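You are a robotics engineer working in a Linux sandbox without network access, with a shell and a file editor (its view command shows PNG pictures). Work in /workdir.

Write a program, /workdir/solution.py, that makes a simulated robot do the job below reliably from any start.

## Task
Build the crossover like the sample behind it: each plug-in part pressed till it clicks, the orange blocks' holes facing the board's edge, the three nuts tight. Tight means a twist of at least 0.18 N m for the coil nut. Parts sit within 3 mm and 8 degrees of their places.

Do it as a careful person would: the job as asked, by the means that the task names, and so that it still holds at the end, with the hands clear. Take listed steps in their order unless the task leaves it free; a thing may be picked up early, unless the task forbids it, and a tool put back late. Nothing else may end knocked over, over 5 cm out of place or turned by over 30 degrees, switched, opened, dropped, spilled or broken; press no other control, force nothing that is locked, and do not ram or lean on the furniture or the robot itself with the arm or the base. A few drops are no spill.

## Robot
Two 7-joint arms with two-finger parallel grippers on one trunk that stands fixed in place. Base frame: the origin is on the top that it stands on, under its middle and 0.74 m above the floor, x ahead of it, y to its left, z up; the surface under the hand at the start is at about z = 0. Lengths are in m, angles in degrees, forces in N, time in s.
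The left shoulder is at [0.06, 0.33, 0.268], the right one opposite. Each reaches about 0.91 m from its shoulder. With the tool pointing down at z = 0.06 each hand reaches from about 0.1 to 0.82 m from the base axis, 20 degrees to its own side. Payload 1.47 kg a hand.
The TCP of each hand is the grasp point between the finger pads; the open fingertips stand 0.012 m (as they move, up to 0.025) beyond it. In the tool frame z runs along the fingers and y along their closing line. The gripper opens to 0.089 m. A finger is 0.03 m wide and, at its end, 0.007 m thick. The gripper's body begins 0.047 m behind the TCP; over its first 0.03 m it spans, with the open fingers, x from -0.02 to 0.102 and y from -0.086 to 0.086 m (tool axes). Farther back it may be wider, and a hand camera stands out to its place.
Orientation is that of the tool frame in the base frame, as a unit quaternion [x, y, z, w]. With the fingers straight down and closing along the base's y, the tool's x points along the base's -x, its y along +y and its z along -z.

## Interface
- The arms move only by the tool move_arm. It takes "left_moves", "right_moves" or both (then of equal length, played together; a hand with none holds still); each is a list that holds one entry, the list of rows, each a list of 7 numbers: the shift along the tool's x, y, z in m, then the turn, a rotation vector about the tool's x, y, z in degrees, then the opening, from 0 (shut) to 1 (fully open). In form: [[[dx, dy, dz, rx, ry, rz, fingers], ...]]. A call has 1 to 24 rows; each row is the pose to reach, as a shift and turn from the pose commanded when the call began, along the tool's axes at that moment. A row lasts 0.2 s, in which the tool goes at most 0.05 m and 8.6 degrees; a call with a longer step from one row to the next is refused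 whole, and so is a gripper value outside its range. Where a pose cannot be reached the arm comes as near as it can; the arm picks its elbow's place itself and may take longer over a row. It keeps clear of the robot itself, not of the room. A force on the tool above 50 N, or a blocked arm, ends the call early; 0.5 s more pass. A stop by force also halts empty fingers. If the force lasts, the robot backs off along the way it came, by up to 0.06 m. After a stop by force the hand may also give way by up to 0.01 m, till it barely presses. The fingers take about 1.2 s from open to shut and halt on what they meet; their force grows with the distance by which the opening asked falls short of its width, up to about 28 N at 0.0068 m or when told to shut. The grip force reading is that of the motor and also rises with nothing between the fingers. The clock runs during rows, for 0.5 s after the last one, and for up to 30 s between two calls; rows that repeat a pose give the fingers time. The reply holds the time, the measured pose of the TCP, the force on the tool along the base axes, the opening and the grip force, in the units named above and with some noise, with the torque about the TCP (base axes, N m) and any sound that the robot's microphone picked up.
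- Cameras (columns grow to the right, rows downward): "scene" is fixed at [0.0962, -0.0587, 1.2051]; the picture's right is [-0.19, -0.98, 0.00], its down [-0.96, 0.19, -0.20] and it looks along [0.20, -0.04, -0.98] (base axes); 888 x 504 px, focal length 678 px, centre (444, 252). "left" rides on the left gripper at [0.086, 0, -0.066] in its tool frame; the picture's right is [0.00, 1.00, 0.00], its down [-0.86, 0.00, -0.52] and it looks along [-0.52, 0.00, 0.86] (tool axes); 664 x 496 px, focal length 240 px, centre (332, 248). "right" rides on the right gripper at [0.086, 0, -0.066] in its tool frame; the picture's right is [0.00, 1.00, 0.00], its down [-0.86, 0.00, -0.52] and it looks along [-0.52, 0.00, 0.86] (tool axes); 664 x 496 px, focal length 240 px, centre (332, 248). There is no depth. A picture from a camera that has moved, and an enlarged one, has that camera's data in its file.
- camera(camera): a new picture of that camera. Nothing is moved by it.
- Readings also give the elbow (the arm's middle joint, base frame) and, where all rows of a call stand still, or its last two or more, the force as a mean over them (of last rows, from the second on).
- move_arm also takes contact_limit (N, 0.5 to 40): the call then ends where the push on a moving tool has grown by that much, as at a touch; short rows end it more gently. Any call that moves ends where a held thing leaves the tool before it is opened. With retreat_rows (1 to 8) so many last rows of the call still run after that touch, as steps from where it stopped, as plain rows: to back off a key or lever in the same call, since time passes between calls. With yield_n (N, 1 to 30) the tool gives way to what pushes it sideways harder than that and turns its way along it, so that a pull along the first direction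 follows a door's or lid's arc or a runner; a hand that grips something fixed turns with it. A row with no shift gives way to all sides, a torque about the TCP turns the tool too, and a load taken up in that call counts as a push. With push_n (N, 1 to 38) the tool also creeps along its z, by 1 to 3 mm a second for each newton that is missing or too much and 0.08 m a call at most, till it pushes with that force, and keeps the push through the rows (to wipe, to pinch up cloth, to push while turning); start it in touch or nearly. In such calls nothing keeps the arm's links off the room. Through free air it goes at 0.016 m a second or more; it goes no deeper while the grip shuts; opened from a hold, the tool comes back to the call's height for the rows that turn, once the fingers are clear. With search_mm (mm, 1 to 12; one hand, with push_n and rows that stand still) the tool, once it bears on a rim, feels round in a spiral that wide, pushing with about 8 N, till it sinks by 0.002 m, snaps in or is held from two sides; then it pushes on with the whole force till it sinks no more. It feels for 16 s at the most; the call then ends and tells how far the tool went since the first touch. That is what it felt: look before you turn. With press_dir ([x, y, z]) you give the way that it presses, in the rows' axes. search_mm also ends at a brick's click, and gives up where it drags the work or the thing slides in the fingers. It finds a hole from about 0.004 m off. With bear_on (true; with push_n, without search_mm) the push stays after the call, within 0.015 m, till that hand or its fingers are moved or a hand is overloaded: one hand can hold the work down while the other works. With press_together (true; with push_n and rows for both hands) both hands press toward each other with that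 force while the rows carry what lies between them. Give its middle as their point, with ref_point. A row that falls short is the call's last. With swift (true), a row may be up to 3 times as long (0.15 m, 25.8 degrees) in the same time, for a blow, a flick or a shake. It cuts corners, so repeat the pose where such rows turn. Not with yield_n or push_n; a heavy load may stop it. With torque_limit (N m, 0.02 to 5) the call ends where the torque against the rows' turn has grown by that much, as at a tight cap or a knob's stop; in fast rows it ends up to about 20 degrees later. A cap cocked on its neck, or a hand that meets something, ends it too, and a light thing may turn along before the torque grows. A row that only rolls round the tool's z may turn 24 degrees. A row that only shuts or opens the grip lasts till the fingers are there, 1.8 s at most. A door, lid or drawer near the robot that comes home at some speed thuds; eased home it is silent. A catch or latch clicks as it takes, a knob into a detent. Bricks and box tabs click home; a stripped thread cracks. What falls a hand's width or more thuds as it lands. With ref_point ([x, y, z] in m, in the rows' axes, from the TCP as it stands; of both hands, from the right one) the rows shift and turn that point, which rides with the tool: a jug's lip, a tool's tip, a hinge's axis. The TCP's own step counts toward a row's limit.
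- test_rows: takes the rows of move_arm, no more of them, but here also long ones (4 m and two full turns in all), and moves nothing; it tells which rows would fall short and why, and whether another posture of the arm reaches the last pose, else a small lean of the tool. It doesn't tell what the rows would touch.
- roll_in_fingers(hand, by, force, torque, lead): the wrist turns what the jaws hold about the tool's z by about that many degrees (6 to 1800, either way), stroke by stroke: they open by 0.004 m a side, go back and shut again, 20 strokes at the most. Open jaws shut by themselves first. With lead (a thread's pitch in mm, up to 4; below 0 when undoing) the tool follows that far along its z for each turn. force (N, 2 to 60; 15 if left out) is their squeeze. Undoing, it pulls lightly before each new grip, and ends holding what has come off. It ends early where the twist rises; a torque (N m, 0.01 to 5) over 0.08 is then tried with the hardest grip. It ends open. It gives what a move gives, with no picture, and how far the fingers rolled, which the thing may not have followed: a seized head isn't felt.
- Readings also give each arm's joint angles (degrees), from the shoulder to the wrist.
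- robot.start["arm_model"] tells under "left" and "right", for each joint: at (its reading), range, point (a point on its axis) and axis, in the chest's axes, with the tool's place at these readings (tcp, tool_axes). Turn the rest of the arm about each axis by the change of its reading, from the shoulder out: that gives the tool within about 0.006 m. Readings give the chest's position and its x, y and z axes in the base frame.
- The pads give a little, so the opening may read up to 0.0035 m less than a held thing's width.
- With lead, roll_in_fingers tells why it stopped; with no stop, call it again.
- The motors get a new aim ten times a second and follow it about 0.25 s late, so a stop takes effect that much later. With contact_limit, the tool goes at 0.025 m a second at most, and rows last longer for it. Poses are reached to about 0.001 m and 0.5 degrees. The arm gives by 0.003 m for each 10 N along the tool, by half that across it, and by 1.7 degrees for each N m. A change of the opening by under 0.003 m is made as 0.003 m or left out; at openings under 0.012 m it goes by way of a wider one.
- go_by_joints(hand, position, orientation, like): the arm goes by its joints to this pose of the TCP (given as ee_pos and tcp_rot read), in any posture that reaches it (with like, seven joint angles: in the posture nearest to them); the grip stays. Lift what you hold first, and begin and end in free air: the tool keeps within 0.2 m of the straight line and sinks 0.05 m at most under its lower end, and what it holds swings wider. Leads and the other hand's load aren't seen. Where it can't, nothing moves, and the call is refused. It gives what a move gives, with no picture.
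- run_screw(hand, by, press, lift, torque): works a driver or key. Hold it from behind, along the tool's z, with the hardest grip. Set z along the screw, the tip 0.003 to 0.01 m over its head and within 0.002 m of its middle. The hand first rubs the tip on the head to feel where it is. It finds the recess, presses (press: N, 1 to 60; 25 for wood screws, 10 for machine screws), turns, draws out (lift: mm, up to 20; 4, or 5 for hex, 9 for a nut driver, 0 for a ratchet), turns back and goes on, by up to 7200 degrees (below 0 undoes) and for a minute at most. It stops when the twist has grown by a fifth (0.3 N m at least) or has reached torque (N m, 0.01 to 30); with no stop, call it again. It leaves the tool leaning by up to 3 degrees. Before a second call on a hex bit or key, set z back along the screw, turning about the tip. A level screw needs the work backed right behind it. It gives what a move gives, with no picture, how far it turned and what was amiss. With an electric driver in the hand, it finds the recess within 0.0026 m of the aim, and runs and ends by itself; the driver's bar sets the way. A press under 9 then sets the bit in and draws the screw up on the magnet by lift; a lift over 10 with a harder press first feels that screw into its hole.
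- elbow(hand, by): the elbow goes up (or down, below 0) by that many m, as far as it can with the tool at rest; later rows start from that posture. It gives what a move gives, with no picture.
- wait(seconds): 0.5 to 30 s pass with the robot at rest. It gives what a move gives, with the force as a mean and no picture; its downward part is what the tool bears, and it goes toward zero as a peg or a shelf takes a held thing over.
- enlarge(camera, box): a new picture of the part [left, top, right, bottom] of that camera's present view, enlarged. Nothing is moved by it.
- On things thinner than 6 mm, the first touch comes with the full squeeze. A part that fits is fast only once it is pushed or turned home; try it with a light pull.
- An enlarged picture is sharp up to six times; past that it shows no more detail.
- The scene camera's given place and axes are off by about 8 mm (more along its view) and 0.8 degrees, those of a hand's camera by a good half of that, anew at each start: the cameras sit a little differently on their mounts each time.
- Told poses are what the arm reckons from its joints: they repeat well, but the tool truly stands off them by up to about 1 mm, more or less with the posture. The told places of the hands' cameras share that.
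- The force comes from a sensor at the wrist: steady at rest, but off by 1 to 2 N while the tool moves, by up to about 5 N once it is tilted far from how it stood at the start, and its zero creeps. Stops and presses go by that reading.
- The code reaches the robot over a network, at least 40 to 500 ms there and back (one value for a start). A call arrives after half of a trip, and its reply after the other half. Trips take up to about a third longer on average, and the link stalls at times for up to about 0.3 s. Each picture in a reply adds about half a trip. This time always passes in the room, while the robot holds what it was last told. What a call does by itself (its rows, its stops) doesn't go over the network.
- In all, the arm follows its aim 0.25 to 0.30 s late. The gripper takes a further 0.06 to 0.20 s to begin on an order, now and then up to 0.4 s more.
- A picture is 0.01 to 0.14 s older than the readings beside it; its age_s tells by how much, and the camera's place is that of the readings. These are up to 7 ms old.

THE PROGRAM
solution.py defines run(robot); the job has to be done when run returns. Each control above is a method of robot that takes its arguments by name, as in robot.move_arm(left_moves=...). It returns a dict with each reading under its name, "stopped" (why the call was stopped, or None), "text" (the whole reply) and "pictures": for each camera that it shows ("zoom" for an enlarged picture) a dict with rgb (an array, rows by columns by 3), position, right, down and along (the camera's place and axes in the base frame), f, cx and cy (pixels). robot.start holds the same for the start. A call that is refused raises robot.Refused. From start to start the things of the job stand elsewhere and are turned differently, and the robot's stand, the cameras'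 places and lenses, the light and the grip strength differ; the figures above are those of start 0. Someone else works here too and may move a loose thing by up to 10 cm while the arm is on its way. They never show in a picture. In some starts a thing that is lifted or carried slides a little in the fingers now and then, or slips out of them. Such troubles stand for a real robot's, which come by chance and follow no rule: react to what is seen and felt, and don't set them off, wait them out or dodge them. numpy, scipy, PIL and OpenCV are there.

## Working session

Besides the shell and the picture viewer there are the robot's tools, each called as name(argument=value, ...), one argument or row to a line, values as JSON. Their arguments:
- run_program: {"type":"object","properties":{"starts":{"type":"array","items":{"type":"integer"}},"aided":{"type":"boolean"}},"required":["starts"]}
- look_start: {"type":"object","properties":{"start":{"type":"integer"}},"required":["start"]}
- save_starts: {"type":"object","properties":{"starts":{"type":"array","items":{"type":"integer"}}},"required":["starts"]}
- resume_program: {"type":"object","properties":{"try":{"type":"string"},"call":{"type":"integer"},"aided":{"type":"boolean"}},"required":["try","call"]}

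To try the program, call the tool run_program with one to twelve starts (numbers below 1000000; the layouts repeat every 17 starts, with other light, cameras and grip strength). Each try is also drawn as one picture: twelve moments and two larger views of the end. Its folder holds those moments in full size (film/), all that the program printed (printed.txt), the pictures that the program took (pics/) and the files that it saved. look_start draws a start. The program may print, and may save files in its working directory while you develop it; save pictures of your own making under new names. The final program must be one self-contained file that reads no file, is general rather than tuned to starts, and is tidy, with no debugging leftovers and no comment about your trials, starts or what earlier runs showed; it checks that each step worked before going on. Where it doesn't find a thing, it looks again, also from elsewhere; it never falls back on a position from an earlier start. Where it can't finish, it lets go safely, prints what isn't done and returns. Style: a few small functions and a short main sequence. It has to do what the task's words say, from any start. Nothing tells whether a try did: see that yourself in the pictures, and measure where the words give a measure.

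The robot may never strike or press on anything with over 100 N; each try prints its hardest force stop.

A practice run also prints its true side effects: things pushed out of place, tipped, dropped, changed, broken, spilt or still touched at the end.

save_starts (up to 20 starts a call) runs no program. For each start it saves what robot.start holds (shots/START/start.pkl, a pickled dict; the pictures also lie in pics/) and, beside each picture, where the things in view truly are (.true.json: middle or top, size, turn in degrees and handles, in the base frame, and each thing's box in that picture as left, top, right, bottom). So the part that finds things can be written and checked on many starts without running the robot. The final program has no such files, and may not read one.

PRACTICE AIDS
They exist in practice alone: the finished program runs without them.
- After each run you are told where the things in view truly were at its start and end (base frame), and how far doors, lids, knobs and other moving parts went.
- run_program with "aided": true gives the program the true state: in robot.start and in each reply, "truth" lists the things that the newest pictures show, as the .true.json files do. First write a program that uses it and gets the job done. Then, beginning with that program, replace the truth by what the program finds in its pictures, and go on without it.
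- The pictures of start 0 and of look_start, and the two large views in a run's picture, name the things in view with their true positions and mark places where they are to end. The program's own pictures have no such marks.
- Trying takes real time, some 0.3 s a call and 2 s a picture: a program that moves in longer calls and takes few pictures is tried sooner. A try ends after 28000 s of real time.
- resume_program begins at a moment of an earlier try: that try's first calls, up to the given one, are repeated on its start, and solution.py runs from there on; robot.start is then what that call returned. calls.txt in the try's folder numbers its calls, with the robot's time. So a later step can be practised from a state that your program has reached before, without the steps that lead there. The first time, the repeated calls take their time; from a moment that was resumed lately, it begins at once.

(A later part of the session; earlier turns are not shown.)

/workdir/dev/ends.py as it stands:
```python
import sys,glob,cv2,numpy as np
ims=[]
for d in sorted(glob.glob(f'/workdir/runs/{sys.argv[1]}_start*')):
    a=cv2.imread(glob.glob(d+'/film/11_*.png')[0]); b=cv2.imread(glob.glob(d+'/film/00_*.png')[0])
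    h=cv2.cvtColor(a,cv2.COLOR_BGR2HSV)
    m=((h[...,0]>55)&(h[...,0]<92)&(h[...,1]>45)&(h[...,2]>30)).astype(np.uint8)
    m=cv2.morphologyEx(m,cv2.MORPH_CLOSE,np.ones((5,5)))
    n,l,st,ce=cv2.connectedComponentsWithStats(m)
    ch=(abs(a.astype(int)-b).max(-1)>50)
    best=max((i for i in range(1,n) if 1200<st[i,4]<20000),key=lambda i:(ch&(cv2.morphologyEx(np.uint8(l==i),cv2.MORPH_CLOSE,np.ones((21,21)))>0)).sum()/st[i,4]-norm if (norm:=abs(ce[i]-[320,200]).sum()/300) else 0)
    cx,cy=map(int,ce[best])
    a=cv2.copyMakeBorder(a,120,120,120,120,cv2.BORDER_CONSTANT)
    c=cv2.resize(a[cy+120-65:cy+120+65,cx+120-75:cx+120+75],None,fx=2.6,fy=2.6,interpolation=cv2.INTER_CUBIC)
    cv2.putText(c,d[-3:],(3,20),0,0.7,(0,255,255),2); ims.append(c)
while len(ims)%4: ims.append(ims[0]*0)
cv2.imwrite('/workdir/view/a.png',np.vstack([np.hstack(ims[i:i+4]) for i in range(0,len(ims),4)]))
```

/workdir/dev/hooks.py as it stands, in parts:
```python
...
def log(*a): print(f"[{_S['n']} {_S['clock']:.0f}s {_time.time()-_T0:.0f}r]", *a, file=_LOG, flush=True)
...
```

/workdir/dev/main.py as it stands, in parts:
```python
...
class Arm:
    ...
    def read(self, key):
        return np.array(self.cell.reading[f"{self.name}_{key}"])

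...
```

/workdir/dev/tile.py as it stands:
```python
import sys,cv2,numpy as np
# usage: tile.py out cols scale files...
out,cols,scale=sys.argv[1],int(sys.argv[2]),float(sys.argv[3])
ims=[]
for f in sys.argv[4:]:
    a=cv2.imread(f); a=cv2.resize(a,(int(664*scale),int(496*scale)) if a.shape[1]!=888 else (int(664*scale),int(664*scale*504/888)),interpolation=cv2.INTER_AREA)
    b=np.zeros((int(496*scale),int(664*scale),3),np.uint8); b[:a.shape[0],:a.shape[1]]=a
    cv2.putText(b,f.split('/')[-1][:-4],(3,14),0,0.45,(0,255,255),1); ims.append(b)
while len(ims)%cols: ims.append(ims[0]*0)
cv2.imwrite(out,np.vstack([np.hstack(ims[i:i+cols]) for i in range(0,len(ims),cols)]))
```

run_program(
  starts=[399,391,348,393,320,385,328,335,336,355,339,418],
  aided=true,
)

```text
start 399: the program ran to its end; ended at 2290 s after 1010 calls; force stops 0; side effects: none; picture: runs/045_start399/film.png
truly, at the start (base frame, m): crossover board middle [0.281, -0.053, 0.026], turned -92.0 degrees; large coil middle [0.063, 0.114, 0.016], turned -144.0 degrees; medium coil middle [0.334, 0.225, 0.014], turned 14.0 degrees; small coil middle [0.272, 0.35, 0.011], turned 4.0 degrees; coil nut middle [0.435, -0.007, 0.009], turned 69.0 degrees; coil nut middle [0.413, 0.151, 0.009], turned -84.0 degrees; coil nut middle [0.456, 0.272, 0.009], turned 91.0 degrees; round capacitor middle [0.165, -0.447, 0.013], turned -81.0 degrees; round capacitor middle [0.264, -0.559, 0.013], turned -99.0 degrees; film capacitor middle [0.477, -0.212, 0.009], turned -159.0 degrees; film capacitor middle [0.215, -0.52, 0.007], turned 14.0 degrees; power resistor middle [0.178, -0.283, 0.006], turned -17.0 degrees; power resistor middle [0.417, -0.081, 0.006], turned 108.0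 degrees; terminal block middle [0.259, -0.273, 0.008], turned -27.0 degrees; terminal block middle [0.383, -0.312, 0.011], turned -142.0 degrees; terminal block middle [0.277, -0.46, 0.011], turned -88.0 degrees
truly, at the end (base frame, m): crossover board middle [0.281, -0.054, 0.026], turned -92.0 degrees; large coil middle [0.341, 0.046, 0.026], turned 149.0 degrees; medium coil middle [0.337, -0.047, 0.023], turned -30.0 degrees; small coil middle [0.334, -0.133, 0.021], turned 42.0 degrees; coil nut middle [0.34, 0.046, 0.05], turned 168.0 degrees; coil nut middle [0.337, -0.048, 0.045], turned -105.0 degrees; coil nut middle [0.333, -0.134, 0.04], turned -5.0 degrees; round capacitor middle [0.274, 0.069, 0.031], turned 19.0 degrees; round capacitor middle [0.272, 0.017, 0.031], turned -50.0 degrees; film capacitor middle [0.27, -0.041, 0.025], turned 87.0 degrees; film capacitor middle [0.268, -0.098, 0.022], turned -92.0 degrees; power resistor middle [0.249, -0.164, 0.019], turned -93.0 degrees; power resistor middle [0.287, -0.166, 0.019], turned 88.0 degrees; terminal block middle [0.216, 0.071, 0.021], turned -92.0 degrees; terminal block middle [0.214, 0.019, 0.021], turned -92.0 degrees; terminal block middle [0.212, -0.033, 0.021], turned -92.0 degrees
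Setback: the level link does not click

start 391: the program ran to its end; ended at 2168 s after 1194 calls; force stops 0; side effects: none; picture: runs/045_start391/film.png
truly, at the start (base frame, m): crossover board middle [0.253, -0.121, 0.026], turned -89.0 degrees; large coil middle [0.107, -0.129, 0.016], turned -177.0 degrees; medium coil middle [0.178, 0.098, 0.014], turned 33.0 degrees; small coil middle [0.165, 0.265, 0.011], turned 178.0 degrees; coil nut middle [0.372, 0.061, 0.009], turned -75.0 degrees; coil nut middle [0.272, 0.158, 0.009], turned -109.0 degrees; coil nut middle [0.401, 0.27, 0.009], turned -167.0 degrees; round capacitor middle [0.339, -0.521, 0.013], turned 37.0 degrees; film capacitor middle [0.371, -0.349, 0.009], turned 159.0 degrees; film capacitor middle [0.423, -0.497, 0.007], turned -168.0 degrees; power resistor middle [0.153, -0.379, 0.006], turned -31.0 degrees; power resistor middle [0.429, 0.182, 0.006], turned -16.0 degrees; terminal block middle [0.107, -0.243, 0.011], turned -88.0 degrees; terminal block middle [0.278, -0.323, 0.011], turned -101.0 degrees; terminal block middle [0.295, -0.366, 0.008], turned -167.0 degrees; level link middle [0.349, -0.585, 0.007], turned -33.0 degrees
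truly, at the end (base frame, m): crossover board middle [0.253, -0.121, 0.026], turned -89.0 degrees; large coil middle [0.307, -0.019, 0.026], turned -141.0 degrees; medium coil middle [0.308, -0.112, 0.023], turned -3.0 degrees; small coil middle [0.309, -0.199, 0.021], turned -86.0 degrees; coil nut middle [0.308, -0.113, 0.045], turned -173.0 degrees; coil nut middle [0.307, -0.019, 0.05], turned -152.0 degrees; coil nut middle [0.309, -0.199, 0.04], turned 113.0 degrees; round capacitor middle [0.239, 0.001, 0.031], turned 141.0 degrees; round capacitor middle [0.24, -0.051, 0.031], turned 42.0 degrees; film capacitor middle [0.241, -0.109, 0.025], turned -89.0 degrees; film capacitor middle [0.241, -0.166, 0.022], turned 91.0 degrees; power resistor middle [0.226, -0.234, 0.019], turned -89.0 degrees; power resistor middle [0.264, -0.233, 0.019], turned -89.0 degrees; terminal block middle [0.181, 0.0, 0.021], turned -89.0 degrees; terminal block middle [0.182, -0.052, 0.021], turned -89.0 degrees; terminal block middle [0.183, -0.104, 0.021], turned -89.0 degrees
Setback: found no power resistor where one seemed to be
Setback: found no way to bring the terminal block to its place
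Setback: the fingers did not get the terminal block
Setback: the level link does not click
Setback: the level link slipped out
Setback: the level link does not click
Setback: the level link slipped out
Setback: found no way to bring the terminal block to its place

start 348: the program ran to its end; ended at 2199 s after 1036 calls; force stops 0; side effects: none; picture: runs/045_start348/film.png
truly, at the start (base frame, m): crossover board middle [0.281, -0.053, 0.026], turned -92.0 degrees; large coil middle [0.063, 0.114, 0.016], turned -144.0 degrees; medium coil middle [0.334, 0.225, 0.014], turned 14.0 degrees; small coil middle [0.272, 0.35, 0.011], turned 4.0 degrees; coil nut middle [0.435, -0.007, 0.009], turned 69.0 degrees; coil nut middle [0.413, 0.151, 0.009], turned -84.0 degrees; coil nut middle [0.456, 0.272, 0.009], turned 91.0 degrees; round capacitor middle [0.165, -0.447, 0.013], turned -81.0 degrees; round capacitor middle [0.264, -0.559, 0.013], turned -99.0 degrees; film capacitor middle [0.477, -0.212, 0.009], turned -159.0 degrees; film capacitor middle [0.215, -0.52, 0.007], turned 14.0 degrees; power resistor middle [0.178, -0.283, 0.006], turned -17.0 degrees; power resistor middle [0.417, -0.081, 0.006], turned 108.0 degrees; terminal block middle [0.259, -0.273, 0.008], turned -27.0 degrees; terminal block middle [0.383, -0.312, 0.011], turned -142.0 degrees; terminal block middle [0.277, -0.46, 0.011], turned -88.0 degrees
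truly, at the end (base frame, m): crossover board middle [0.28, -0.054, 0.026], turned -93.0 degrees; large coil middle [0.341, 0.045, 0.026], turned 122.0 degrees; medium coil middle [0.336, -0.048, 0.023], turned -7.0 degrees; small coil middle [0.332, -0.134, 0.021], turned -44.0 degrees; coil nut middle [0.34, 0.045, 0.05], turned -19.0 degrees; coil nut middle [0.335, -0.048, 0.045], turned -102.0 degrees; coil nut middle [0.331, -0.134, 0.04], turned -7.0 degrees; round capacitor middle [0.274, 0.069, 0.031], turned 55.0 degrees; round capacitor middle [0.271, 0.017, 0.031], turned 35.0 degrees; film capacitor middle [0.269, -0.041, 0.025], turned 87.0 degrees; film capacitor middle [0.266, -0.098, 0.022], turned -93.0 degrees; power resistor middle [0.247, -0.164, 0.019], turned -93.0 degrees; power resistor middle [0.285, -0.166, 0.019], turned -93.0 degrees; terminal block middle [0.216, 0.071, 0.021], turned -93.0 degrees; terminal block middle [0.214, 0.019, 0.021], turned -93.0 degrees; terminal block middle [0.211, -0.033, 0.021], turned -92.0 degrees
Setback: found no way to bring the power resistor to its place
Setback: the level link does not click
Setback: found no small coil where one seemed to be

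start 393: the program ran to its end; ended at 1977 s after 936 calls; force stops 0; side effects: none; picture: runs/045_start393/film.png
truly, at the start (base frame, m): crossover board middle [0.3, -0.2, 0.026], turned -90.0 degrees; large coil middle [0.324, 0.221, 0.016], turned 96.0 degrees; medium coil middle [0.285, 0.05, 0.014], turned 26.0 degrees; small coil middle [0.601, 0.125, 0.011], turned 54.0 degrees; coil nut middle [0.352, -0.002, 0.009], turned -114.0 degrees; coil nut middle [0.406, -0.001, 0.009], turned -15.0 degrees; coil nut middle [0.418, 0.072, 0.009], turned -176.0 degrees; round capacitor middle [0.104, -0.506, 0.013], turned -50.0 degrees; round capacitor middle [0.158, -0.168, 0.013], turned -137.0 degrees; film capacitor middle [0.492, -0.529, 0.009], turned 43.0 degrees; film capacitor middle [0.52, -0.421, 0.007], turned -166.0 degrees; power resistor middle [0.425, -0.456, 0.006], turned -132.0 degrees; power resistor middle [0.153, 0.043, 0.006], turned 146.0 degrees; terminal block middle [0.243, -0.47, 0.008], turned -144.0 degrees; terminal block middle [0.358, -0.409, 0.008], turned -28.0 degrees; terminal block middle [0.272, -0.55, 0.011], turned -42.0 degrees
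truly, at the end (base frame, m): crossover board middle [0.299, -0.2, 0.026], turned -90.0 degrees; large coil middle [0.354, -0.098, 0.026], turned 90.0 degrees; medium coil middle [0.354, -0.192, 0.023], turned -25.0 degrees; small coil middle [0.354, -0.279, 0.021], turned 52.0 degrees; coil nut middle [0.354, -0.098, 0.05], turned -152.0 degrees; coil nut middle [0.354, -0.192, 0.045], turned -36.0 degrees; coil nut middle [0.354, -0.278, 0.04], turned 104.0 degrees; round capacitor middle [0.287, -0.13, 0.031], turned -76.0 degrees; round capacitor middle [0.287, -0.078, 0.031], turned -68.0 degrees; film capacitor middle [0.287, -0.188, 0.025], turned -90.0 degrees; film capacitor middle [0.287, -0.245, 0.022], turned 90.0 degrees; power resistor middle [0.309, -0.312, 0.019], turned 90.0 degrees; power resistor middle [0.271, -0.312, 0.019], turned 89.0 degrees; terminal block middle [0.229, -0.13, 0.021], turned -90.0 degrees; terminal block middle [0.229, -0.078, 0.021], turned -90.0 degrees; terminal block middle [0.229, -0.182, 0.021], turned -90.0 degrees

start 320: the program ran to its end; ended at 2384 s after 1120 calls; force stops 0; side effects: none; picture: runs/045_start320/film.png
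truly, at the start (base frame, m): crossover board middle [0.247, -0.051, 0.026], turned -89.0 degrees; large coil middle [0.395, 0.362, 0.016], turned -160.0 degrees; medium coil middle [0.157, 0.161, 0.014], turned 45.0 degrees; small coil middle [0.411, 0.053, 0.011], turned 54.0 degrees; coil nut middle [0.378, 0.134, 0.009], turned -158.0 degrees; coil nut middle [0.36, 0.215, 0.009], turned -70.0 degrees; coil nut middle [0.444, 0.167, 0.009], turned -83.0 degrees; round capacitor middle [0.403, -0.109, 0.013], turned -16.0 degrees; round capacitor middle [0.196, -0.34, 0.013], turned 102.0 degrees; film capacitor middle [0.302, -0.519, 0.009], turned -30.0 degrees; film capacitor middle [0.324, -0.434, 0.007], turned 32.0 degrees; power resistor middle [0.077, -0.259, 0.006], turned 7.0 degrees; power resistor middle [0.068, -0.08, 0.006], turned -140.0 degrees; terminal block middle [0.107, -0.143, 0.008], turned 148.0 degrees; terminal block middle [0.242, -0.343, 0.011], turned -94.0 degrees; terminal block middle [0.322, -0.297, 0.011], turned -33.0 degrees
truly, at the end (base frame, m): crossover board middle [0.247, -0.05, 0.026], turned -89.0 degrees; large coil middle [0.301, 0.052, 0.026], turned 162.0 degrees; medium coil middle [0.302, -0.041, 0.023], turned 38.0 degrees; small coil middle [0.303, -0.128, 0.021], turned 29.0 degrees; coil nut middle [0.301, 0.053, 0.05], turned -180.0 degrees; coil nut middle [0.302, -0.041, 0.045], turned -159.0 degrees; coil nut middle [0.303, -0.127, 0.04], turned -131.0 degrees; round capacitor middle [0.233, 0.072, 0.031], turned -68.0 degrees; round capacitor middle [0.234, 0.02, 0.031], turned 26.0 degrees; film capacitor middle [0.235, -0.038, 0.025], turned -89.0 degrees; film capacitor middle [0.236, -0.095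, 0.022], turned -89.0 degrees; power resistor middle [0.221, -0.163, 0.019], turned 91.0 degrees; power resistor middle [0.259, -0.162, 0.019], turned 91.0 degrees; terminal block middle [0.176, 0.019, 0.021], turned -89.0 degrees; terminal block middle [0.177, -0.033, 0.021], turned -89.0 degrees; terminal block middle [0.175, 0.071, 0.021], turned -89.0 degrees
Setback: the fingers did not get the power resistor
Setback: found no way to bring the power resistor to its place
Setback: found no way to bring the level link to its place
Setback: found no way to bring the power resistor to its place
Setback: found no way to bring the level link to its place
Setback: found no way to bring the power resistor to its place
Setback: the level link does not click

start 385: the program ran to its end; ended at 1886 s after 1033 calls; force stops 0; side effects: none; picture: runs/045_start385/film.png
truly, at the start (base frame, m): crossover board middle [0.26, -0.271, 0.026], turned -101.0 degrees; large coil middle [0.187, 0.077, 0.016], turned -79.0 degrees; medium coil middle [0.244, -0.028, 0.014], turned -161.0 degrees; small coil middle [0.514, -0.071, 0.011], turned -62.0 degrees; coil nut middle [0.414, -0.13, 0.009], turned -179.0 degrees; coil nut middle [0.477, -0.011, 0.009], turned -65.0 degrees; coil nut middle [0.557, 0.052, 0.009], turned -62.0 degrees; round capacitor middle [0.564, -0.631, 0.013], turned -33.0 degrees; round capacitor middle [0.397, -0.63, 0.013], turned 20.0 degrees; film capacitor middle [0.519, -0.516, 0.009], turned 145.0 degrees; film capacitor middle [0.384, -0.502, 0.007], turned -109.0 degrees; power resistor middle [0.494, -0.71, 0.006], turned 129.0 degrees; power resistor middle [0.118, -0.055, 0.006], turned -104.0 degrees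; terminal block middle [0.343, -0.485, 0.011], turned -98.0 degrees; terminal block middle [0.418, -0.551, 0.011], turned -144.0 degrees; terminal block middle [0.145, -0.602, 0.008], turned 174.0 degrees
truly, at the end (base frame, m): crossover board middle [0.26, -0.272, 0.026], turned -101.0 degrees; large coil middle [0.333, -0.181, 0.026], turned -122.0 degrees; medium coil middle [0.316, -0.274, 0.023], turned -162.0 degrees; small coil middle [0.3, -0.359, 0.021], turned -51.0 degrees; coil nut middle [0.333, -0.182, 0.05], turned -90.0 degrees; coil nut middle [0.316, -0.274, 0.045], turned -135.0 degrees; coil nut middle [0.3, -0.359, 0.04], turned 93.0 degrees; round capacitor middle [0.271, -0.15, 0.031], turned 43.0 degrees; round capacitor middle [0.262, -0.201, 0.031], turned -10.0 degrees; film capacitor middle [0.251, -0.258, 0.025], turned -101.0 degrees; film capacitor middle [0.24, -0.314, 0.022], turned -101.0 degrees; power resistor middle [0.212, -0.376, 0.019], turned -101.0 degrees; power resistor middle [0.249, -0.383, 0.019], turned -101.0 degrees; terminal block middle [0.214, -0.139, 0.021], turned -101.0 degrees; terminal block middle [0.205, -0.19, 0.021], turned -101.0 degrees; terminal block middle [0.195, -0.241, 0.021], turned -101.0 degrees
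Setback: the fingers did not get the level link
Setback: the fingers met something on their way to the yellow film capacitor

start 328: the program ran to its end; ended at 1990 s after 990 calls; force stops 0; side effects: none; picture: runs/045_start328/film.png
truly, at the start (base frame, m): crossover board middle [0.3, 0.3, 0.026], turned -90.0 degrees; large coil middle [0.61, 0.549, 0.016], turned 138.0 degrees; medium coil middle [0.324, 0.694, 0.014], turned 98.0 degrees; small coil middle [0.134, 0.52, 0.011], turned 130.0 degrees; coil nut middle [0.325, 0.498, 0.009], turned 120.0 degrees; coil nut middle [0.448, 0.545, 0.009], turned -58.0 degrees; coil nut middle [0.436, 0.759, 0.009], turned 164.0 degrees; round capacitor middle [0.37, -0.104, 0.013], turned 151.0 degrees; round capacitor middle [0.128, 0.233, 0.013], turned -74.0 degrees; film capacitor middle [0.519, -0.005, 0.009], turned 177.0 degrees; film capacitor middle [0.329, 0.1, 0.007], turned 5.0 degrees; power resistor middle [0.424, 0.017, 0.006], turned -162.0 degrees; power resistor middle [0.396, 0.627, 0.006], turned -132.0 degrees; terminal block middle [0.169, 0.076, 0.011], turned -103.0 degrees; terminal block middle [0.313, -0.011, 0.011], turned -103.0 degrees; terminal block middle [0.161, 0.002, 0.011], turned -103.0 degrees
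truly, at the end (base frame, m): crossover board middle [0.302, 0.299, 0.026], turned -91.0 degrees; large coil middle [0.359, 0.401, 0.026], turned 109.0 degrees; medium coil middle [0.358, 0.306, 0.023], turned 13.0 degrees; small coil middle [0.357, 0.22, 0.021], turned 130.0 degrees; coil nut middle [0.359, 0.4, 0.05], turned 59.0 degrees; coil nut middle [0.357, 0.306, 0.045], turned -125.0 degrees; coil nut middle [0.356, 0.22, 0.04], turned 33.0 degrees; round capacitor middle [0.291, 0.369, 0.031], turned 17.0 degrees; round capacitor middle [0.292, 0.421, 0.031], turned 56.0 degrees; film capacitor middle [0.29, 0.311, 0.025], turned -91.0 degrees; film capacitor middle [0.289, 0.254, 0.022], turned -91.0 degrees; power resistor middle [0.272, 0.187, 0.019], turned -91.0 degrees; power resistor middle [0.31, 0.187, 0.019], turned 89.0 degrees; terminal block middle [0.234, 0.422, 0.021], turned -91.0 degrees; terminal block middle [0.232, 0.318, 0.021], turned -91.0 degrees; terminal block middle [0.233, 0.37, 0.021], turned -91.0 degrees
Setback: the level link does not click

start 335: the program ran to its end; ended at 2402 s after 1198 calls; force stops 0; side effects: none; picture: runs/045_start335/film.png
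truly, at the start (base frame, m): crossover board middle [0.264, 0.021, 0.026], turned -86.0 degrees; large coil middle [0.188, 0.406, 0.016], turned -76.0 degrees; medium coil middle [0.615, 0.226, 0.014], turned -176.0 degrees; small coil middle [0.369, 0.271, 0.011], turned 74.0 degrees; coil nut middle [0.306, 0.298, 0.009], turned -125.0 degrees; coil nut middle [0.465, 0.226, 0.009], turned -75.0 degrees; coil nut middle [0.426, 0.39, 0.009], turned -34.0 degrees; round capacitor middle [0.193, -0.211, 0.013], turned 44.0 degrees; round capacitor middle [0.279, -0.449, 0.013], turned -53.0 degrees; film capacitor middle [0.416, -0.174, 0.009], turned -159.0 degrees; film capacitor middle [0.062, -0.248, 0.007], turned -31.0 degrees; power resistor middle [0.377, -0.339, 0.006], turned -139.0 degrees; power resistor middle [0.22, 0.221, 0.006], turned 149.0 degrees; terminal block middle [0.342, -0.169, 0.008], turned 119.0 degrees; terminal block middle [0.32, -0.223, 0.011], turned -120.0 degrees; terminal block middle [0.269, -0.337, 0.008], turned -50.0 degrees
truly, at the end (base frame, m): crossover board middle [0.264, 0.021, 0.026], turned -86.0 degrees; large coil middle [0.312, 0.128, 0.026], turned 21.0 degrees; medium coil middle [0.318, 0.033, 0.023], turned 40.0 degrees; small coil middle [0.325, -0.052, 0.021], turned 61.0 degrees; coil nut middle [0.319, 0.033, 0.045], turned -165.0 degrees; coil nut middle [0.312, 0.127, 0.05], turned -130.0 degrees; coil nut middle [0.325, -0.053, 0.04], turned -144.0 degrees; round capacitor middle [0.244, 0.142, 0.031], turned 148.0 degrees; round capacitor middle [0.247, 0.09, 0.031], turned 136.0 degrees; film capacitor middle [0.252, 0.032, 0.025], turned -86.0 degrees; film capacitor middle [0.256, -0.025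, 0.022], turned -86.0 degrees; power resistor middle [0.244, -0.092, 0.019], turned -86.0 degrees; power resistor middle [0.282, -0.09, 0.019], turned 94.0 degrees; terminal block middle [0.186, 0.138, 0.021], turned -86.0 degrees; terminal block middle [0.19, 0.086, 0.021], turned -86.0 degrees; terminal block middle [0.193, 0.034, 0.021], turned -86.0 degrees
Setback: found no way to bring the red film capacitor to its place
Setback: the level link does not click
Setback: the level link does not click
Setback: the level link does not click
Setback: found no way to bring the red film capacitor to its place

start 336: the program ran to its end; ended at 2055 s after 1066 calls; force stops 0; side effects: none; picture: runs/045_start336/film.png
truly, at the start (base frame, m): crossover board middle [0.266, -0.284, 0.026], turned -95.0 degrees; large coil middle [0.527, -0.016, 0.016], turned 13.0 degrees; medium coil middle [0.266, 0.031, 0.014], turned -38.0 degrees; small coil middle [0.195, -0.004, 0.011], turned 6.0 degrees; coil nut middle [0.433, -0.159, 0.009], turned -111.0 degrees; coil nut middle [0.555, -0.088, 0.009], turned 92.0 degrees; coil nut middle [0.412, 0.155, 0.009], turned 174.0 degrees; round capacitor middle [0.423, -0.264, 0.013], turned -130.0 degrees; round capacitor middle [0.093, -0.435, 0.013], turned -174.0 degrees; film capacitor middle [0.407, -0.548, 0.009], turned 23.0 degrees; film capacitor middle [0.337, -0.66, 0.007], turned 6.0 degrees; power resistor middle [0.068, -0.562, 0.006], turned -154.0 degrees; power resistor middle [0.105, -0.192, 0.006], turned 134.0 degrees; terminal block middle [0.146, -0.482, 0.011], turned -123.0 degrees; terminal block middle [0.338, -0.543, 0.011], turned -138.0 degrees; terminal block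 middle [0.211, -0.64, 0.011], turned -104.0 degrees
truly, at the end (base frame, m): crossover board middle [0.266, -0.284, 0.026], turned -95.0 degrees; large coil middle [0.329, -0.187, 0.026], turned -6.0 degrees; medium coil middle [0.321, -0.281, 0.023], turned -32.0 degrees; small coil middle [0.314, -0.367, 0.021], turned -32.0 degrees; coil nut middle [0.329, -0.187, 0.05], turned -130.0 degrees; coil nut middle [0.321, -0.281, 0.045], turned 121.0 degrees; coil nut middle [0.313, -0.366, 0.04], turned 92.0 degrees; round capacitor middle [0.26, -0.213, 0.031], turned -171.0 degrees; round capacitor middle [0.265, -0.161, 0.031], turned 16.0 degrees; film capacitor middle [0.255, -0.271, 0.025], turned -95.0 degrees; film capacitor middle [0.25, -0.327, 0.022], turned -95.0 degrees; power resistor middle [0.228, -0.393, 0.019], turned -95.0 degrees; power resistor middle [0.265, -0.396, 0.019], turned -95.0 degrees; terminal block middle [0.197, -0.259, 0.021], turned -95.0 degrees; terminal block middle [0.202, -0.208, 0.021], turned -95.0 degrees; terminal block middle [0.207, -0.156, 0.021], turned -95.0 degrees
Setback: the yellow film capacitor has moved
Setback: found no way to bring the terminal block to its place
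Setback: the level link does not click
Setback: the level link does not click

start 355: the program ran to its end; ended at 1855 s after 1024 calls; force stops 0; side effects: none; picture: runs/045_start355/film.png
truly, at the start (base frame, m): crossover board middle [0.272, 0.083, 0.026], turned -98.0 degrees; large coil middle [0.296, 0.475, 0.016], turned -115.0 degrees; medium coil middle [0.564, 0.325, 0.014], turned -54.0 degrees; small coil middle [0.087, 0.226, 0.011], turned -112.0 degrees; coil nut middle [0.355, 0.304, 0.009], turned -98.0 degrees; coil nut middle [0.417, 0.373, 0.009], turned -32.0 degrees; coil nut middle [0.497, 0.385, 0.009], turned 73.0 degrees; round capacitor middle [0.403, -0.201, 0.013], turned 3.0 degrees; round capacitor middle [0.429, 0.064, 0.013], turned 110.0 degrees; film capacitor middle [0.319, -0.332, 0.009], turned 51.0 degrees; film capacitor middle [0.454, -0.248, 0.007], turned -179.0 degrees; power resistor middle [0.506, -0.339, 0.006], turned -88.0 degrees; power resistor middle [0.547, 0.224, 0.006], turned 163.0 degrees; terminal block middle [0.327, -0.13, 0.011], turned -66.0 degrees; terminal block middle [0.449, -0.115, 0.008], turned -155.0 degrees; terminal block middle [0.136, -0.208, 0.008], turned -30.0 degrees
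truly, at the end (base frame, m): crossover board middle [0.272, 0.083, 0.026], turned -98.0 degrees; large coil middle [0.34, 0.177, 0.026], turned -173.0 degrees; medium coil middle [0.328, 0.085, 0.023], turned -120.0 degrees; small coil middle [0.316, -0.002, 0.021], turned -62.0 degrees; coil nut middle [0.34, 0.177, 0.05], turned -109.0 degrees; coil nut middle [0.327, 0.084, 0.045], turned -84.0 degrees; coil nut middle [0.316, -0.001, 0.04], turned -14.0 degrees; round capacitor middle [0.269, 0.154, 0.031], turned -85.0 degrees; round capacitor middle [0.276, 0.206, 0.031], turned -93.0 degrees; film capacitor middle [0.262, 0.097, 0.025], turned -98.0 degrees; film capacitor middle [0.254, 0.04, 0.022], turned 82.0 degrees; power resistor middle [0.229, -0.024, 0.019], turned 82.0 degrees; power resistor middle [0.267, -0.029, 0.019], turned 82.0 degrees; terminal block middle [0.212, 0.162, 0.021], turned -98.0 degrees; terminal block middle [0.219, 0.213, 0.021], turned -98.0 degrees; terminal block middle [0.205, 0.11, 0.021], turned -97.0 degrees
Setback: the fingers did not get the small coil
Setback: found no way to bring the small coil to its place
Setback: found no way to bring the small coil to its place
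Setback: found no way to bring the small coil to its place

start 339: the program ran to its end; ended at 1953 s after 992 calls; force stops 0; side effects: none; picture: runs/045_start339/film.png
truly, at the start (base frame, m): crossover board middle [0.223, -0.04, 0.026], turned 175.0 degrees; large coil middle [0.41, 0.118, 0.016], turned -172.0 degrees; medium coil middle [0.237, 0.297, 0.014], turned -154.0 degrees; small coil middle [0.367, 0.296, 0.011], turned 159.0 degrees; coil nut middle [0.472, 0.235, 0.009], turned -50.0 degrees; coil nut middle [0.366, 0.384, 0.009], turned -110.0 degrees; coil nut middle [0.481, 0.368, 0.009], turned 44.0 degrees; round capacitor middle [0.189, -0.227, 0.013], turned 77.0 degrees; round capacitor middle [0.35, -0.316, 0.013], turned 134.0 degrees; film capacitor middle [0.414, -0.31, 0.009], turned -54.0 degrees; film capacitor middle [0.434, -0.081, 0.007], turned 133.0 degrees; power resistor middle [0.317, -0.454, 0.006], turned 41.0 degrees; power resistor middle [0.307, 0.104, 0.006], turned -25.0 degrees; terminal block middle [0.251, -0.209, 0.008], turned -122.0 degrees; terminal block middle [0.302, -0.196, 0.011], turned -78.0 degrees; terminal block middle [0.362, -0.256, 0.011], turned -40.0 degrees
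truly, at the end (base frame, m): crossover board middle [0.222, -0.039, 0.026], turned 176.0 degrees; large coil middle [0.32, -0.102, 0.026], turned 154.0 degrees; medium coil middle [0.226, -0.094, 0.023], turned -168.0 degrees; small coil middle [0.14, -0.089, 0.021], turned 105.0 degrees; coil nut middle [0.32, -0.102, 0.05], turned -89.0 degrees; coil nut middle [0.226, -0.095, 0.045], turned 136.0 degrees; coil nut middle [0.14, -0.089, 0.04], turned -109.0 degrees; round capacitor middle [0.345, -0.036, 0.031], turned -134.0 degrees; round capacitor middle [0.293, -0.033, 0.031], turned 42.0 degrees; film capacitor middle [0.235, -0.028, 0.025], turned -4.0 degrees; film capacitor middle [0.178, -0.024, 0.022], turned 176.0 degrees; power resistor middle [0.112, -0.003, 0.019], turned 176.0 degrees; power resistor middle [0.11, -0.041, 0.019], turned 176.0 degrees; terminal block middle [0.297, 0.025, 0.021], turned 176.0 degrees; terminal block middle [0.245, 0.029, 0.021], turned 176.0 degrees; terminal block middle [0.349, 0.022, 0.021], turned 176.0 degrees
Setback: the level link does not click

start 418: the program ran to its end; ended at 2076 s after 1132 calls; force stops 0; side effects: none; picture: runs/045_start418/film.png
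truly, at the start (base frame, m): crossover board middle [0.308, 0.036, 0.026], turned 97.0 degrees; large coil middle [0.189, 0.39, 0.016], turned -83.0 degrees; medium coil middle [0.09, 0.189, 0.014], turned 151.0 degrees; small coil middle [0.494, 0.458, 0.011], turned -163.0 degrees; coil nut middle [0.316, 0.281, 0.009], turned -7.0 degrees; coil nut middle [0.318, 0.356, 0.009], turned -122.0 degrees; coil nut middle [0.422, 0.302, 0.009], turned 41.0 degrees; round capacitor middle [0.574, -0.265, 0.013], turned -96.0 degrees; round capacitor middle [0.246, -0.237, 0.013], turned -85.0 degrees; film capacitor middle [0.129, -0.029, 0.009], turned 63.0 degrees; film capacitor middle [0.426, -0.356, 0.007], turned 23.0 degrees; power resistor middle [0.38, -0.285, 0.006], turned -33.0 degrees; power resistor middle [0.42, 0.361, 0.006], turned 5.0 degrees; terminal block middle [0.159, -0.159, 0.011], turned -99.0 degrees; terminal block middle [0.349, -0.159, 0.008], turned -58.0 degrees; terminal block middle [0.293, -0.341, 0.011], turned -32.0 degrees
truly, at the end (base frame, m): crossover board middle [0.308, 0.036, 0.026], turned 97.0 degrees; large coil middle [0.265, -0.073, 0.026], turned 19.0 degrees; medium coil middle [0.254, 0.021, 0.023], turned 157.0 degrees; small coil middle [0.243, 0.106, 0.021], turned 131.0 degrees; coil nut middle [0.266, -0.072, 0.05], turned -31.0 degrees; coil nut middle [0.243, 0.106, 0.04], turned 101.0 degrees; coil nut middle [0.254, 0.021, 0.045], turned -63.0 degrees; round capacitor middle [0.328, -0.032, 0.031], turned -89.0 degrees; round capacitor middle [0.335, -0.084, 0.031], turned 43.0 degrees; film capacitor middle [0.321, 0.026, 0.025], turned 97.0 degrees; film capacitor middle [0.314, 0.082, 0.022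], turned -83.0 degrees; power resistor middle [0.321, 0.151, 0.019], turned -83.0 degrees; power resistor middle [0.284, 0.146, 0.019], turned -83.0 degrees; terminal block middle [0.386, -0.025, 0.021], turned 98.0 degrees; terminal block middle [0.393, -0.076, 0.021], turned 97.0 degrees; terminal block middle [0.379, 0.027, 0.021], turned 97.0 degrees
Setback: found no way to bring the power resistor to its place
Setback: found no way to bring the round capacitor to its place
Setback: the level link does not click
Setback: the level link does not click
Setback: found no free way for the arm
Setback: found no way to bring the round capacitor to its place
Setback: found no way to bring the round capacitor to its place
```

```bash
cd /workdir; grep -B7 -A4 "met something" runs/045_start385/log.txt | cut -c1-230; echo; grep -E "small coil|DRAG|PULL|plan none" -A1 runs/045_start355/log.txt | grep -E "TROUBLE|DRAG|PULL|inspected|FITTED" | cut -c1-150; grep "inspected" runs/045_start355/log.txt | grep "small" | cut -c1-120; echo; grep -B5 -A2 "no free way" runs/045_start418/log.txt | cut -c1-200; grep -c -E "thud|crack" runs/045_*/log.txt | grep -v ":0"; grep -h "tightened" runs/045_*/log.txt | cut -d']' -f2 | sort | uniq -c; python dev/ends.py 045
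```

```text
[390 590s 557r]    . move_arm right 22 [ 200.2 -241.8   48.2] F [-0.4, 0.9, 0.1] w23.9 j7 -4 ['heard: snap', 'stopped in row 8 (right hand): touch']
[392 592s 558r]   FITTED terminal block True
[392 592s 558r] == fill yellow film capacitor [-12. -12.] try 0
[406 608s 573r]   likely [10.8  8.8]
[406 608s 573r] inspected [ 519.1 -517.4    9. ] x145.3 top[0.6 0.8 0. ] flips 1 [('film capa', array([-0.1,  1.4, -0. ]), 145.0, 90)]
[406 608s 575r] plan 0.9s right SHIFT tilt 0 w 31/47 to [ 380. -520.] q [-20.  16.  -2. 121.   1.  43.  12.] [-40.  -5.   9. 148.   1.  38.  93.]
[411 617s 580r]    . move_arm right 6 [ 518.9 -516.7   44.8] F [-1.7, 0.7, 0.6] w46.8 j7 11 ['stopped in row 3 (right hand): touch']
[412 618s 581r] TROUBLE the fingers met something on their way to the yellow film capacitor
[412 618s 581r] == fill round capacitor [-122.  -12.] try 0
[417 624s 587r]   likely [10.5  9.5]
[417 624s 587r] inspected [ 563.2 -632.1   12.5] x-122.1 top[-0.8  0.5 -0. ] flips 1 [('round cap', array([0.8, 1.1, 0.5]), -33.0, 90)]
[417 624s 589r] plan 1.3s right SHIFT tilt 0 w 42/58 to [ 380. -520.] q [-29.  31.  -3.  98.   2.  51.  90.] [-17.  -5. -14. 148.  -2.  38.   3.]

[690 1040s 1038r] TROUBLE the fingers did not get the small coil
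[761 1131s 1157r] TROUBLE found no way to bring the small coil to its place
[889 1554s 1716r]   DRAGGED True [ 80.4 239.5  11. ]
[889 1554s 1716r] TROUBLE found no way to bring the small coil to its place
[916 1598s 1749r]   PULLED True [ 80.3 239.5  11. ]
[916 1598s 1749r] TROUBLE found no way to bring the small coil to its place
[961 1656s 1806r]   FITTED small coil True
[671 1012s 1011r] inspected [ 87.7 226.3  11. ] x149.5 top[0. 0. 1.] flips 0 [('small coi', array([-0.7, -0.3,  0. ]), -
[761 1131s 1155r] inspected [ 80.5 239.8  11. ] x149.2 top[0. 0. 1.] flips 0 [('small coi', array([-0.5,  0.2,  0. ]), -
[883 1537s 1704r] inspected [ 80.4 239.5  11. ] x149.6 top[0. 0. 1.] flips 0 [('small coi', array([-0.4,  0.5,  0. ]), -
[904 1571s 1731r] inspected [ 80.3 239.5  11. ] x119.5 top[0. 0. 1.] flips 0 [('small coi', array([-0.3,  0.5,  0. ]), -
[924 1607s 1758r] inspected [ 93.4 197.6  11. ] x119.7 top[0. 0. 1.] flips 0 [('small coi', array([-1.4, -0.6,  0. ]), -
[940 1632s 1781r] inspected [ 320.1 -159.6   11. ] x158.2 top[0. 0. 1.] flips 0 [('small coi', array([-1.1, -0.4,  0. ])

[653 997s 976r]   FITTED level link True
[653 997s 976r] == fill medium coil [-8. 55.] try 0
[660 1006s 985r]   likely [8.3]
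[660 1006s 985r] inspected [ 91.  188.8  13.5] x12.7 top[0. 0. 1.] flips 0 [('medium co', array([-1. ,  0.2,  0.5]), 151.0, 0)]
[660 1006s 990r] plan 3.9s left SHIFT tilt 40 w 48/64 to [140.  40.] q [ -47.  -48.  -70.  165.  -19.   74. -126.] [-18.   2. -35. 143. -32.  67. 150.]
[663 1017s 1001r] TROUBLE found no free way for the arm
[663 1017s 1001r] == fill small coil [78. 55.] try 0
[668 1025s 1009r]   likely [9.2]
     36    tightened True
```

View /workdir/view/a.png

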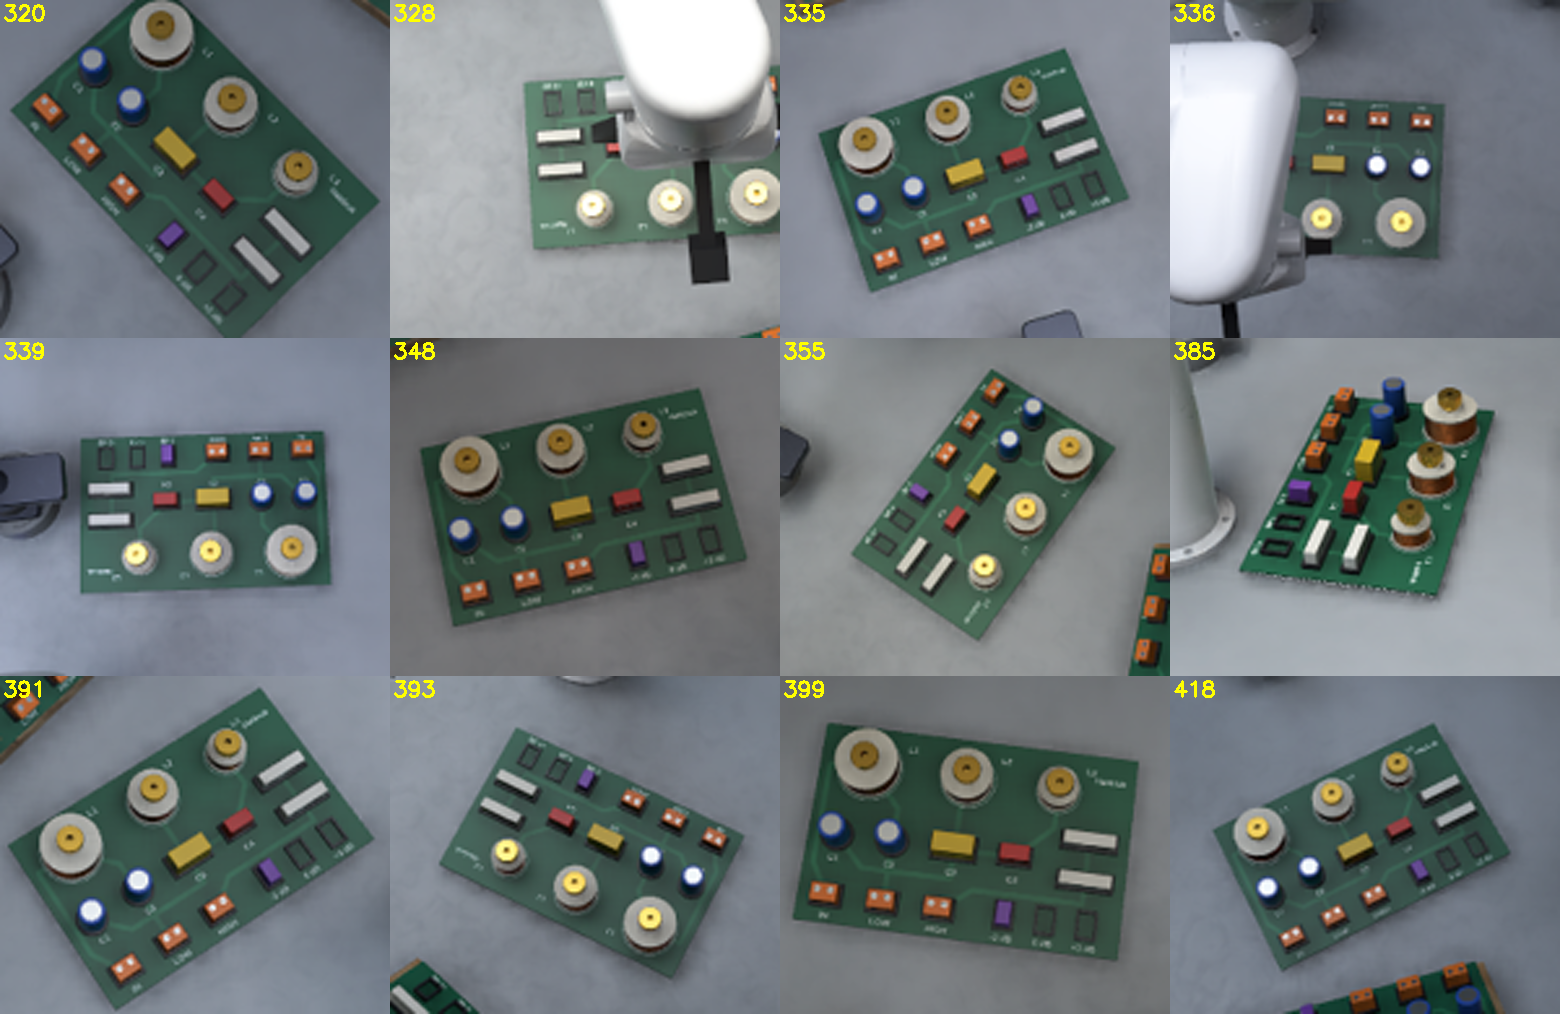

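```bash
cd /workdir; grep -A8 "^\[671 " runs/045_start355/log.txt | cut -c1-220 | head -8; grep -E "^\[(8[89][0-9]|9[01][0-9]) " runs/045_start355/log.txt | cut -c1-200; ls runs/045_start355 | grep -E "^o06[7-9]"; ls runs/045_start385 | grep -E "^o04[01]"; ls runs/045_start355/pics | grep -E "^(6[89][0-9]|7[0-3][0-9])_.*png"|tr '\n' ' '; ls runs/045_start385/pics | grep -E "^4[12][0-9]_.*png" | tr '\n' ' '; grep -h "did not get" -B4 runs/0{33,36,45}_*/log.txt | grep -E "plan |did not" | cut -c1-70 | paste - - | cut -c1-170
```

```text
[671 1012s 1011r]   likely [8.]
[671 1012s 1011r] inspected [ 87.7 226.3  11. ] x149.5 top[0. 0. 1.] flips 0 [('small coi', array([-0.7, -0.3,  0. ]), -112.0, 0)]
[671 1012s 1015r] plan 3.1s left SHIFT tilt 60 w 38/54 to [ 320. -160.] q [ 18.  43. -79. 145.  22.  93. 144.] [ -54.   20.    9.  130. -100.   52.  144.]
[688 1037s 1036r]    . move_arm left  [100.6 200.6  27.7] F [1.9, -1.7, 4.5] w0.8 j7 -141 ['stopped in row 1 (left hand): the held thing left the tool; the commanded pose is now the measured one']
[690 1040s 1038r] TROUBLE the fingers did not get the small coil
[690 1040s 1038r] == fill large coil [-102.   55.] try 0
[705 1055s 1052r]   likely [9.]
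[705 1055s 1052r] inspected [297.2 475.6  16. ] x20.6 top[0. 0. 1.] flips 0 [('large coi', array([-1.2, -0.6,  0. ]), -115.0, 0)]
[883 1537s 1704r]   likely [7.8]
[883 1537s 1704r] inspected [ 80.4 239.5  11. ] x149.6 top[0. 0. 1.] flips 0 [('small coi', array([-0.4,  0.5,  0. ]), -121.0, 0)]
[883 1537s 1706r] plan none 2.1s
[887 1549s 1713r]    . move_arm left  [ 83.8 235.5  42.7] F [1.6, -0.8, 2.9] w0.0 j7 -85 ['pushn']
[889 1554s 1716r]   DRAGGED True [ 80.4 239.5  11. ]
[889 1554s 1716r] TROUBLE found no way to bring the small coil to its place
[893 1558s 1720r] == fill small coil [78. 55.] try 4
[904 1571s 1731r]   likely [8.2]
[904 1571s 1731r] inspected [ 80.3 239.5  11. ] x119.5 top[0. 0. 1.] flips 0 [('small coi', array([-0.3,  0.5,  0. ]), -121.0, 0)]
[904 1571s 1732r] plan none 1.5s
[916 1598s 1749r]   PULLED True [ 80.3 239.5  11. ]
[916 1598s 1749r] TROUBLE found no way to bring the small coil to its place
[919 1600s 1752r] == fill small coil [78. 55.] try 5
o0686_hover.jpg
o0410_hover.jpg
681_zoom.png 695_right.png 697_zoom.png 701_zoom.png 705_zoom.png 709_right.png 711_zoom.png 714_right.png 724_left.png 727_zoom.png 414_right.png 416_zoom.png 420_zoom.png 426_right.png 428_zoom.png [157 262s 257r] plan 0.3s left FIT tilt 0 w 16/32 to [183.6 -52.2] q [	[165 278s 266r] TROUBLE the fingers did not get the terminal block
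[172 278s 281r] plan 1.6s right SHIFT tilt 0 w 21/37 to [ 380. -340.] 	[180 293s 288r] TROUBLE the fingers did not get the level link
[801 1338s 1178r] plan 2.9s left SHIFT tilt 60 w 38/54 to [420.   0.] 	[814 1362s 1192r] TROUBLE the fingers did not get the small coil
[424 725s 606r] plan 0.3s left FIT tilt 0 w 48/64 to [ 227.7 -232.5] q	[435 747s 618r] TROUBLE the fingers did not get the power resistor
[131 247s 247r] plan 1.2s right SHIFT tilt 0 w 19/35 to [440. -60.] q 	[139 265s 255r] TROUBLE the fingers did not get the power resistor
[524 914s 747r] plan 0.4s left FIT tilt 0 w 14/30 to [235.3 -96.6] q [	[534 934s 756r] TROUBLE the fingers did not get the red film capacitor
[665 1190s 986r] plan 2.6s left SHIFT tilt 60 w 38/54 to [ 320. -160.]	[679 1216s 1004r] TROUBLE the fingers did not get the small coil
[742 1318s 1086r] TROUBLE the fingers did not get the medium coil	[283 496s 434r] plan 1.0s right FLIP tilt 60 w 25/41 to [ 440. -200.] 
[293 517s 444r] TROUBLE the arm did not get to where it was sent	[348 591s 516r] plan 0.3s left FIT tilt 0 w 16/32 to [188.9  87.2] q [
[356 608s 524r] TROUBLE the fingers did not get the terminal block	[608 1110s 974r] plan 0.6s right FIT tilt 25 w 24/40 to [ 229.9 -181.3
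[616 1128s 983r] TROUBLE the fingers did not get the terminal block	[234 359s 363r] plan 0.6s left SHIFT tilt 0 w 48/64 to [380. 260.] q [
[242 373s 370r] TROUBLE the fingers did not get the power resistor	[161 339s 304r] plan 0.3s right FIT tilt 0 w 24/40 to [204.6   1. ] q 
[169 360s 314r] TROUBLE the fingers did not get the terminal block	[116 197s 216r] plan 0.2s right FIT tilt 0 w 14/30 to [287.  254.5] q 
[125 214s 227r] TROUBLE the fingers did not get the red film capacitor	[450 656s 636r] plan 0.8s right SHIFT tilt 0 w 21/37 to [ 320. -140.] 
[458 669s 644r] TROUBLE the fingers did not get the level link	[108 196s 205r] plan 0.3s left FIT tilt 0 w 38/54 to [270.4 -41.3] q [
[116 212s 215r] TROUBLE the fingers did not get the yellow film capaci	[131 236s 216r] plan 0.4s left SHIFT tilt 0 w 48/64 to [ 360. -300.] q
[139 253s 224r] TROUBLE the fingers did not get the power resistor	[671 1012s 1015r] plan 3.1s left SHIFT tilt 60 w 38/54 to [ 320. -160.
[690 1040s 1038r] TROUBLE the fingers did not get the small coil	[281 409s 382r] plan 0.1s left FIT tilt 25 w 21/37 to [ 185.2 -300.8] 
[293 431s 396r] TROUBLE the fingers did not get the level link	[192 281s 265r] plan 0.4s left SHIFT tilt 20 w 24/40 to [ 360. -360.] 
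[202 303s 276r] TROUBLE the fingers did not get the terminal block	
```

```bash
cd /workdir; python - <<'E'
import glob,re,collections
C=collections.defaultdict(list)
for f in sorted(glob.glob('runs/0[234][0-9]_*/log.txt')):
    if int(f[5:8])<30: continue
    L=open(f).read().split('\n');kind=''
    for i,l in enumerate(L):
        if '== fill' in l: kind=l.split('fill ')[1].split(' [')[0]
        m=re.search(r'plan \S+ \w+ (SHIFT|FIT|FLIP) tilt (\d+) w (\d+)/',l)
        if m:
            res='ok'
            for x in L[i+1:]:
                if '== fill' in x: break
                if 'TROUBLE' in x: res=x.split('TROUBLE')[1].strip();res='miss' if 'did not get' in res else 'met' if 'met some' in res else 'slip' if 'slipped' in res else 'ok';break
            C[(m[1],int(m[2]),'coil' if 'coil' in kind and 'nut' not in kind else 'nut' if 'nut' in kind else 'can' if 'round' in kind else 'box')].append((res,f[5:-8].replace('_start','/')))
for k in sorted(C):
    c=collections.Counter(r for r,_ in C[k]);print(k,dict(c),[x for x in C[k]] if k[1]>=40 and k[0]=='SHIFT' and k[2]!='box' else '')
E
python dev/tile.py view/a.png 3 0.7 runs/045_start355/o0686_hover.jpg runs/045_start385/o0410_hover.jpg runs/045_start385/pics/414_right.png
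```

```text
('FIT', 0, 'box') {'ok': 265, 'miss': 7, 'slip': 5} 
('FIT', 0, 'can') {'ok': 70, 'slip': 1} 
('FIT', 0, 'coil') {'ok': 84, 'slip': 4} 
('FIT', 0, 'nut') {'ok': 108, 'slip': 2} 
('FIT', 25, 'box') {'ok': 99, 'miss': 2, 'slip': 1} 
('FIT', 25, 'can') {'ok': 8} 
('FIT', 25, 'coil') {'ok': 25, 'slip': 1} 
('FLIP', 60, 'box') {'ok': 277, 'slip': 7} 
('FLIP', 60, 'can') {'ok': 82, 'slip': 2, 'miss': 1} 
('FLIP', 60, 'coil') {'ok': 1} 
('SHIFT', 0, 'box') {'ok': 153, 'miss': 5, 'slip': 1, 'met': 1} 
('SHIFT', 0, 'can') {'slip': 1, 'ok': 35} 
('SHIFT', 20, 'box') {'ok': 26, 'slip': 1, 'miss': 1} 
('SHIFT', 20, 'can') {'ok': 13} 
('SHIFT', 30, 'box') {'ok': 9} 
('SHIFT', 30, 'coil') {'ok': 1} 
('SHIFT', 40, 'box') {'ok': 8} 
('SHIFT', 40, 'can') {'ok': 3} [('ok', '036/110'), ('ok', '045/348'), ('ok', '045/399')]
('SHIFT', 40, 'coil') {'ok': 5} [('ok', '036/105'), ('ok', '036/109'), ('ok', '045/355'), ('ok', '045/418'), ('ok', '045/418')]
('SHIFT', 45, 'box') {'ok': 7} 
('SHIFT', 45, 'can') {'ok': 6} [('ok', '033/68'), ('ok', '033/81'), ('ok', '036/115'), ('ok', '037/121'), ('ok', '045/336'), ('ok', '045/391')]
('SHIFT', 60, 'box') {'ok': 27} 
('SHIFT', 60, 'can') {'ok': 4} [('ok', '033/51'), ('ok', '033/80'), ('ok', '036/107'), ('ok', '045/328')]
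('SHIFT', 60, 'coil') {'miss': 3} [('miss', '033/66'), ('miss', '033/83'), ('miss', '045/355')]
```

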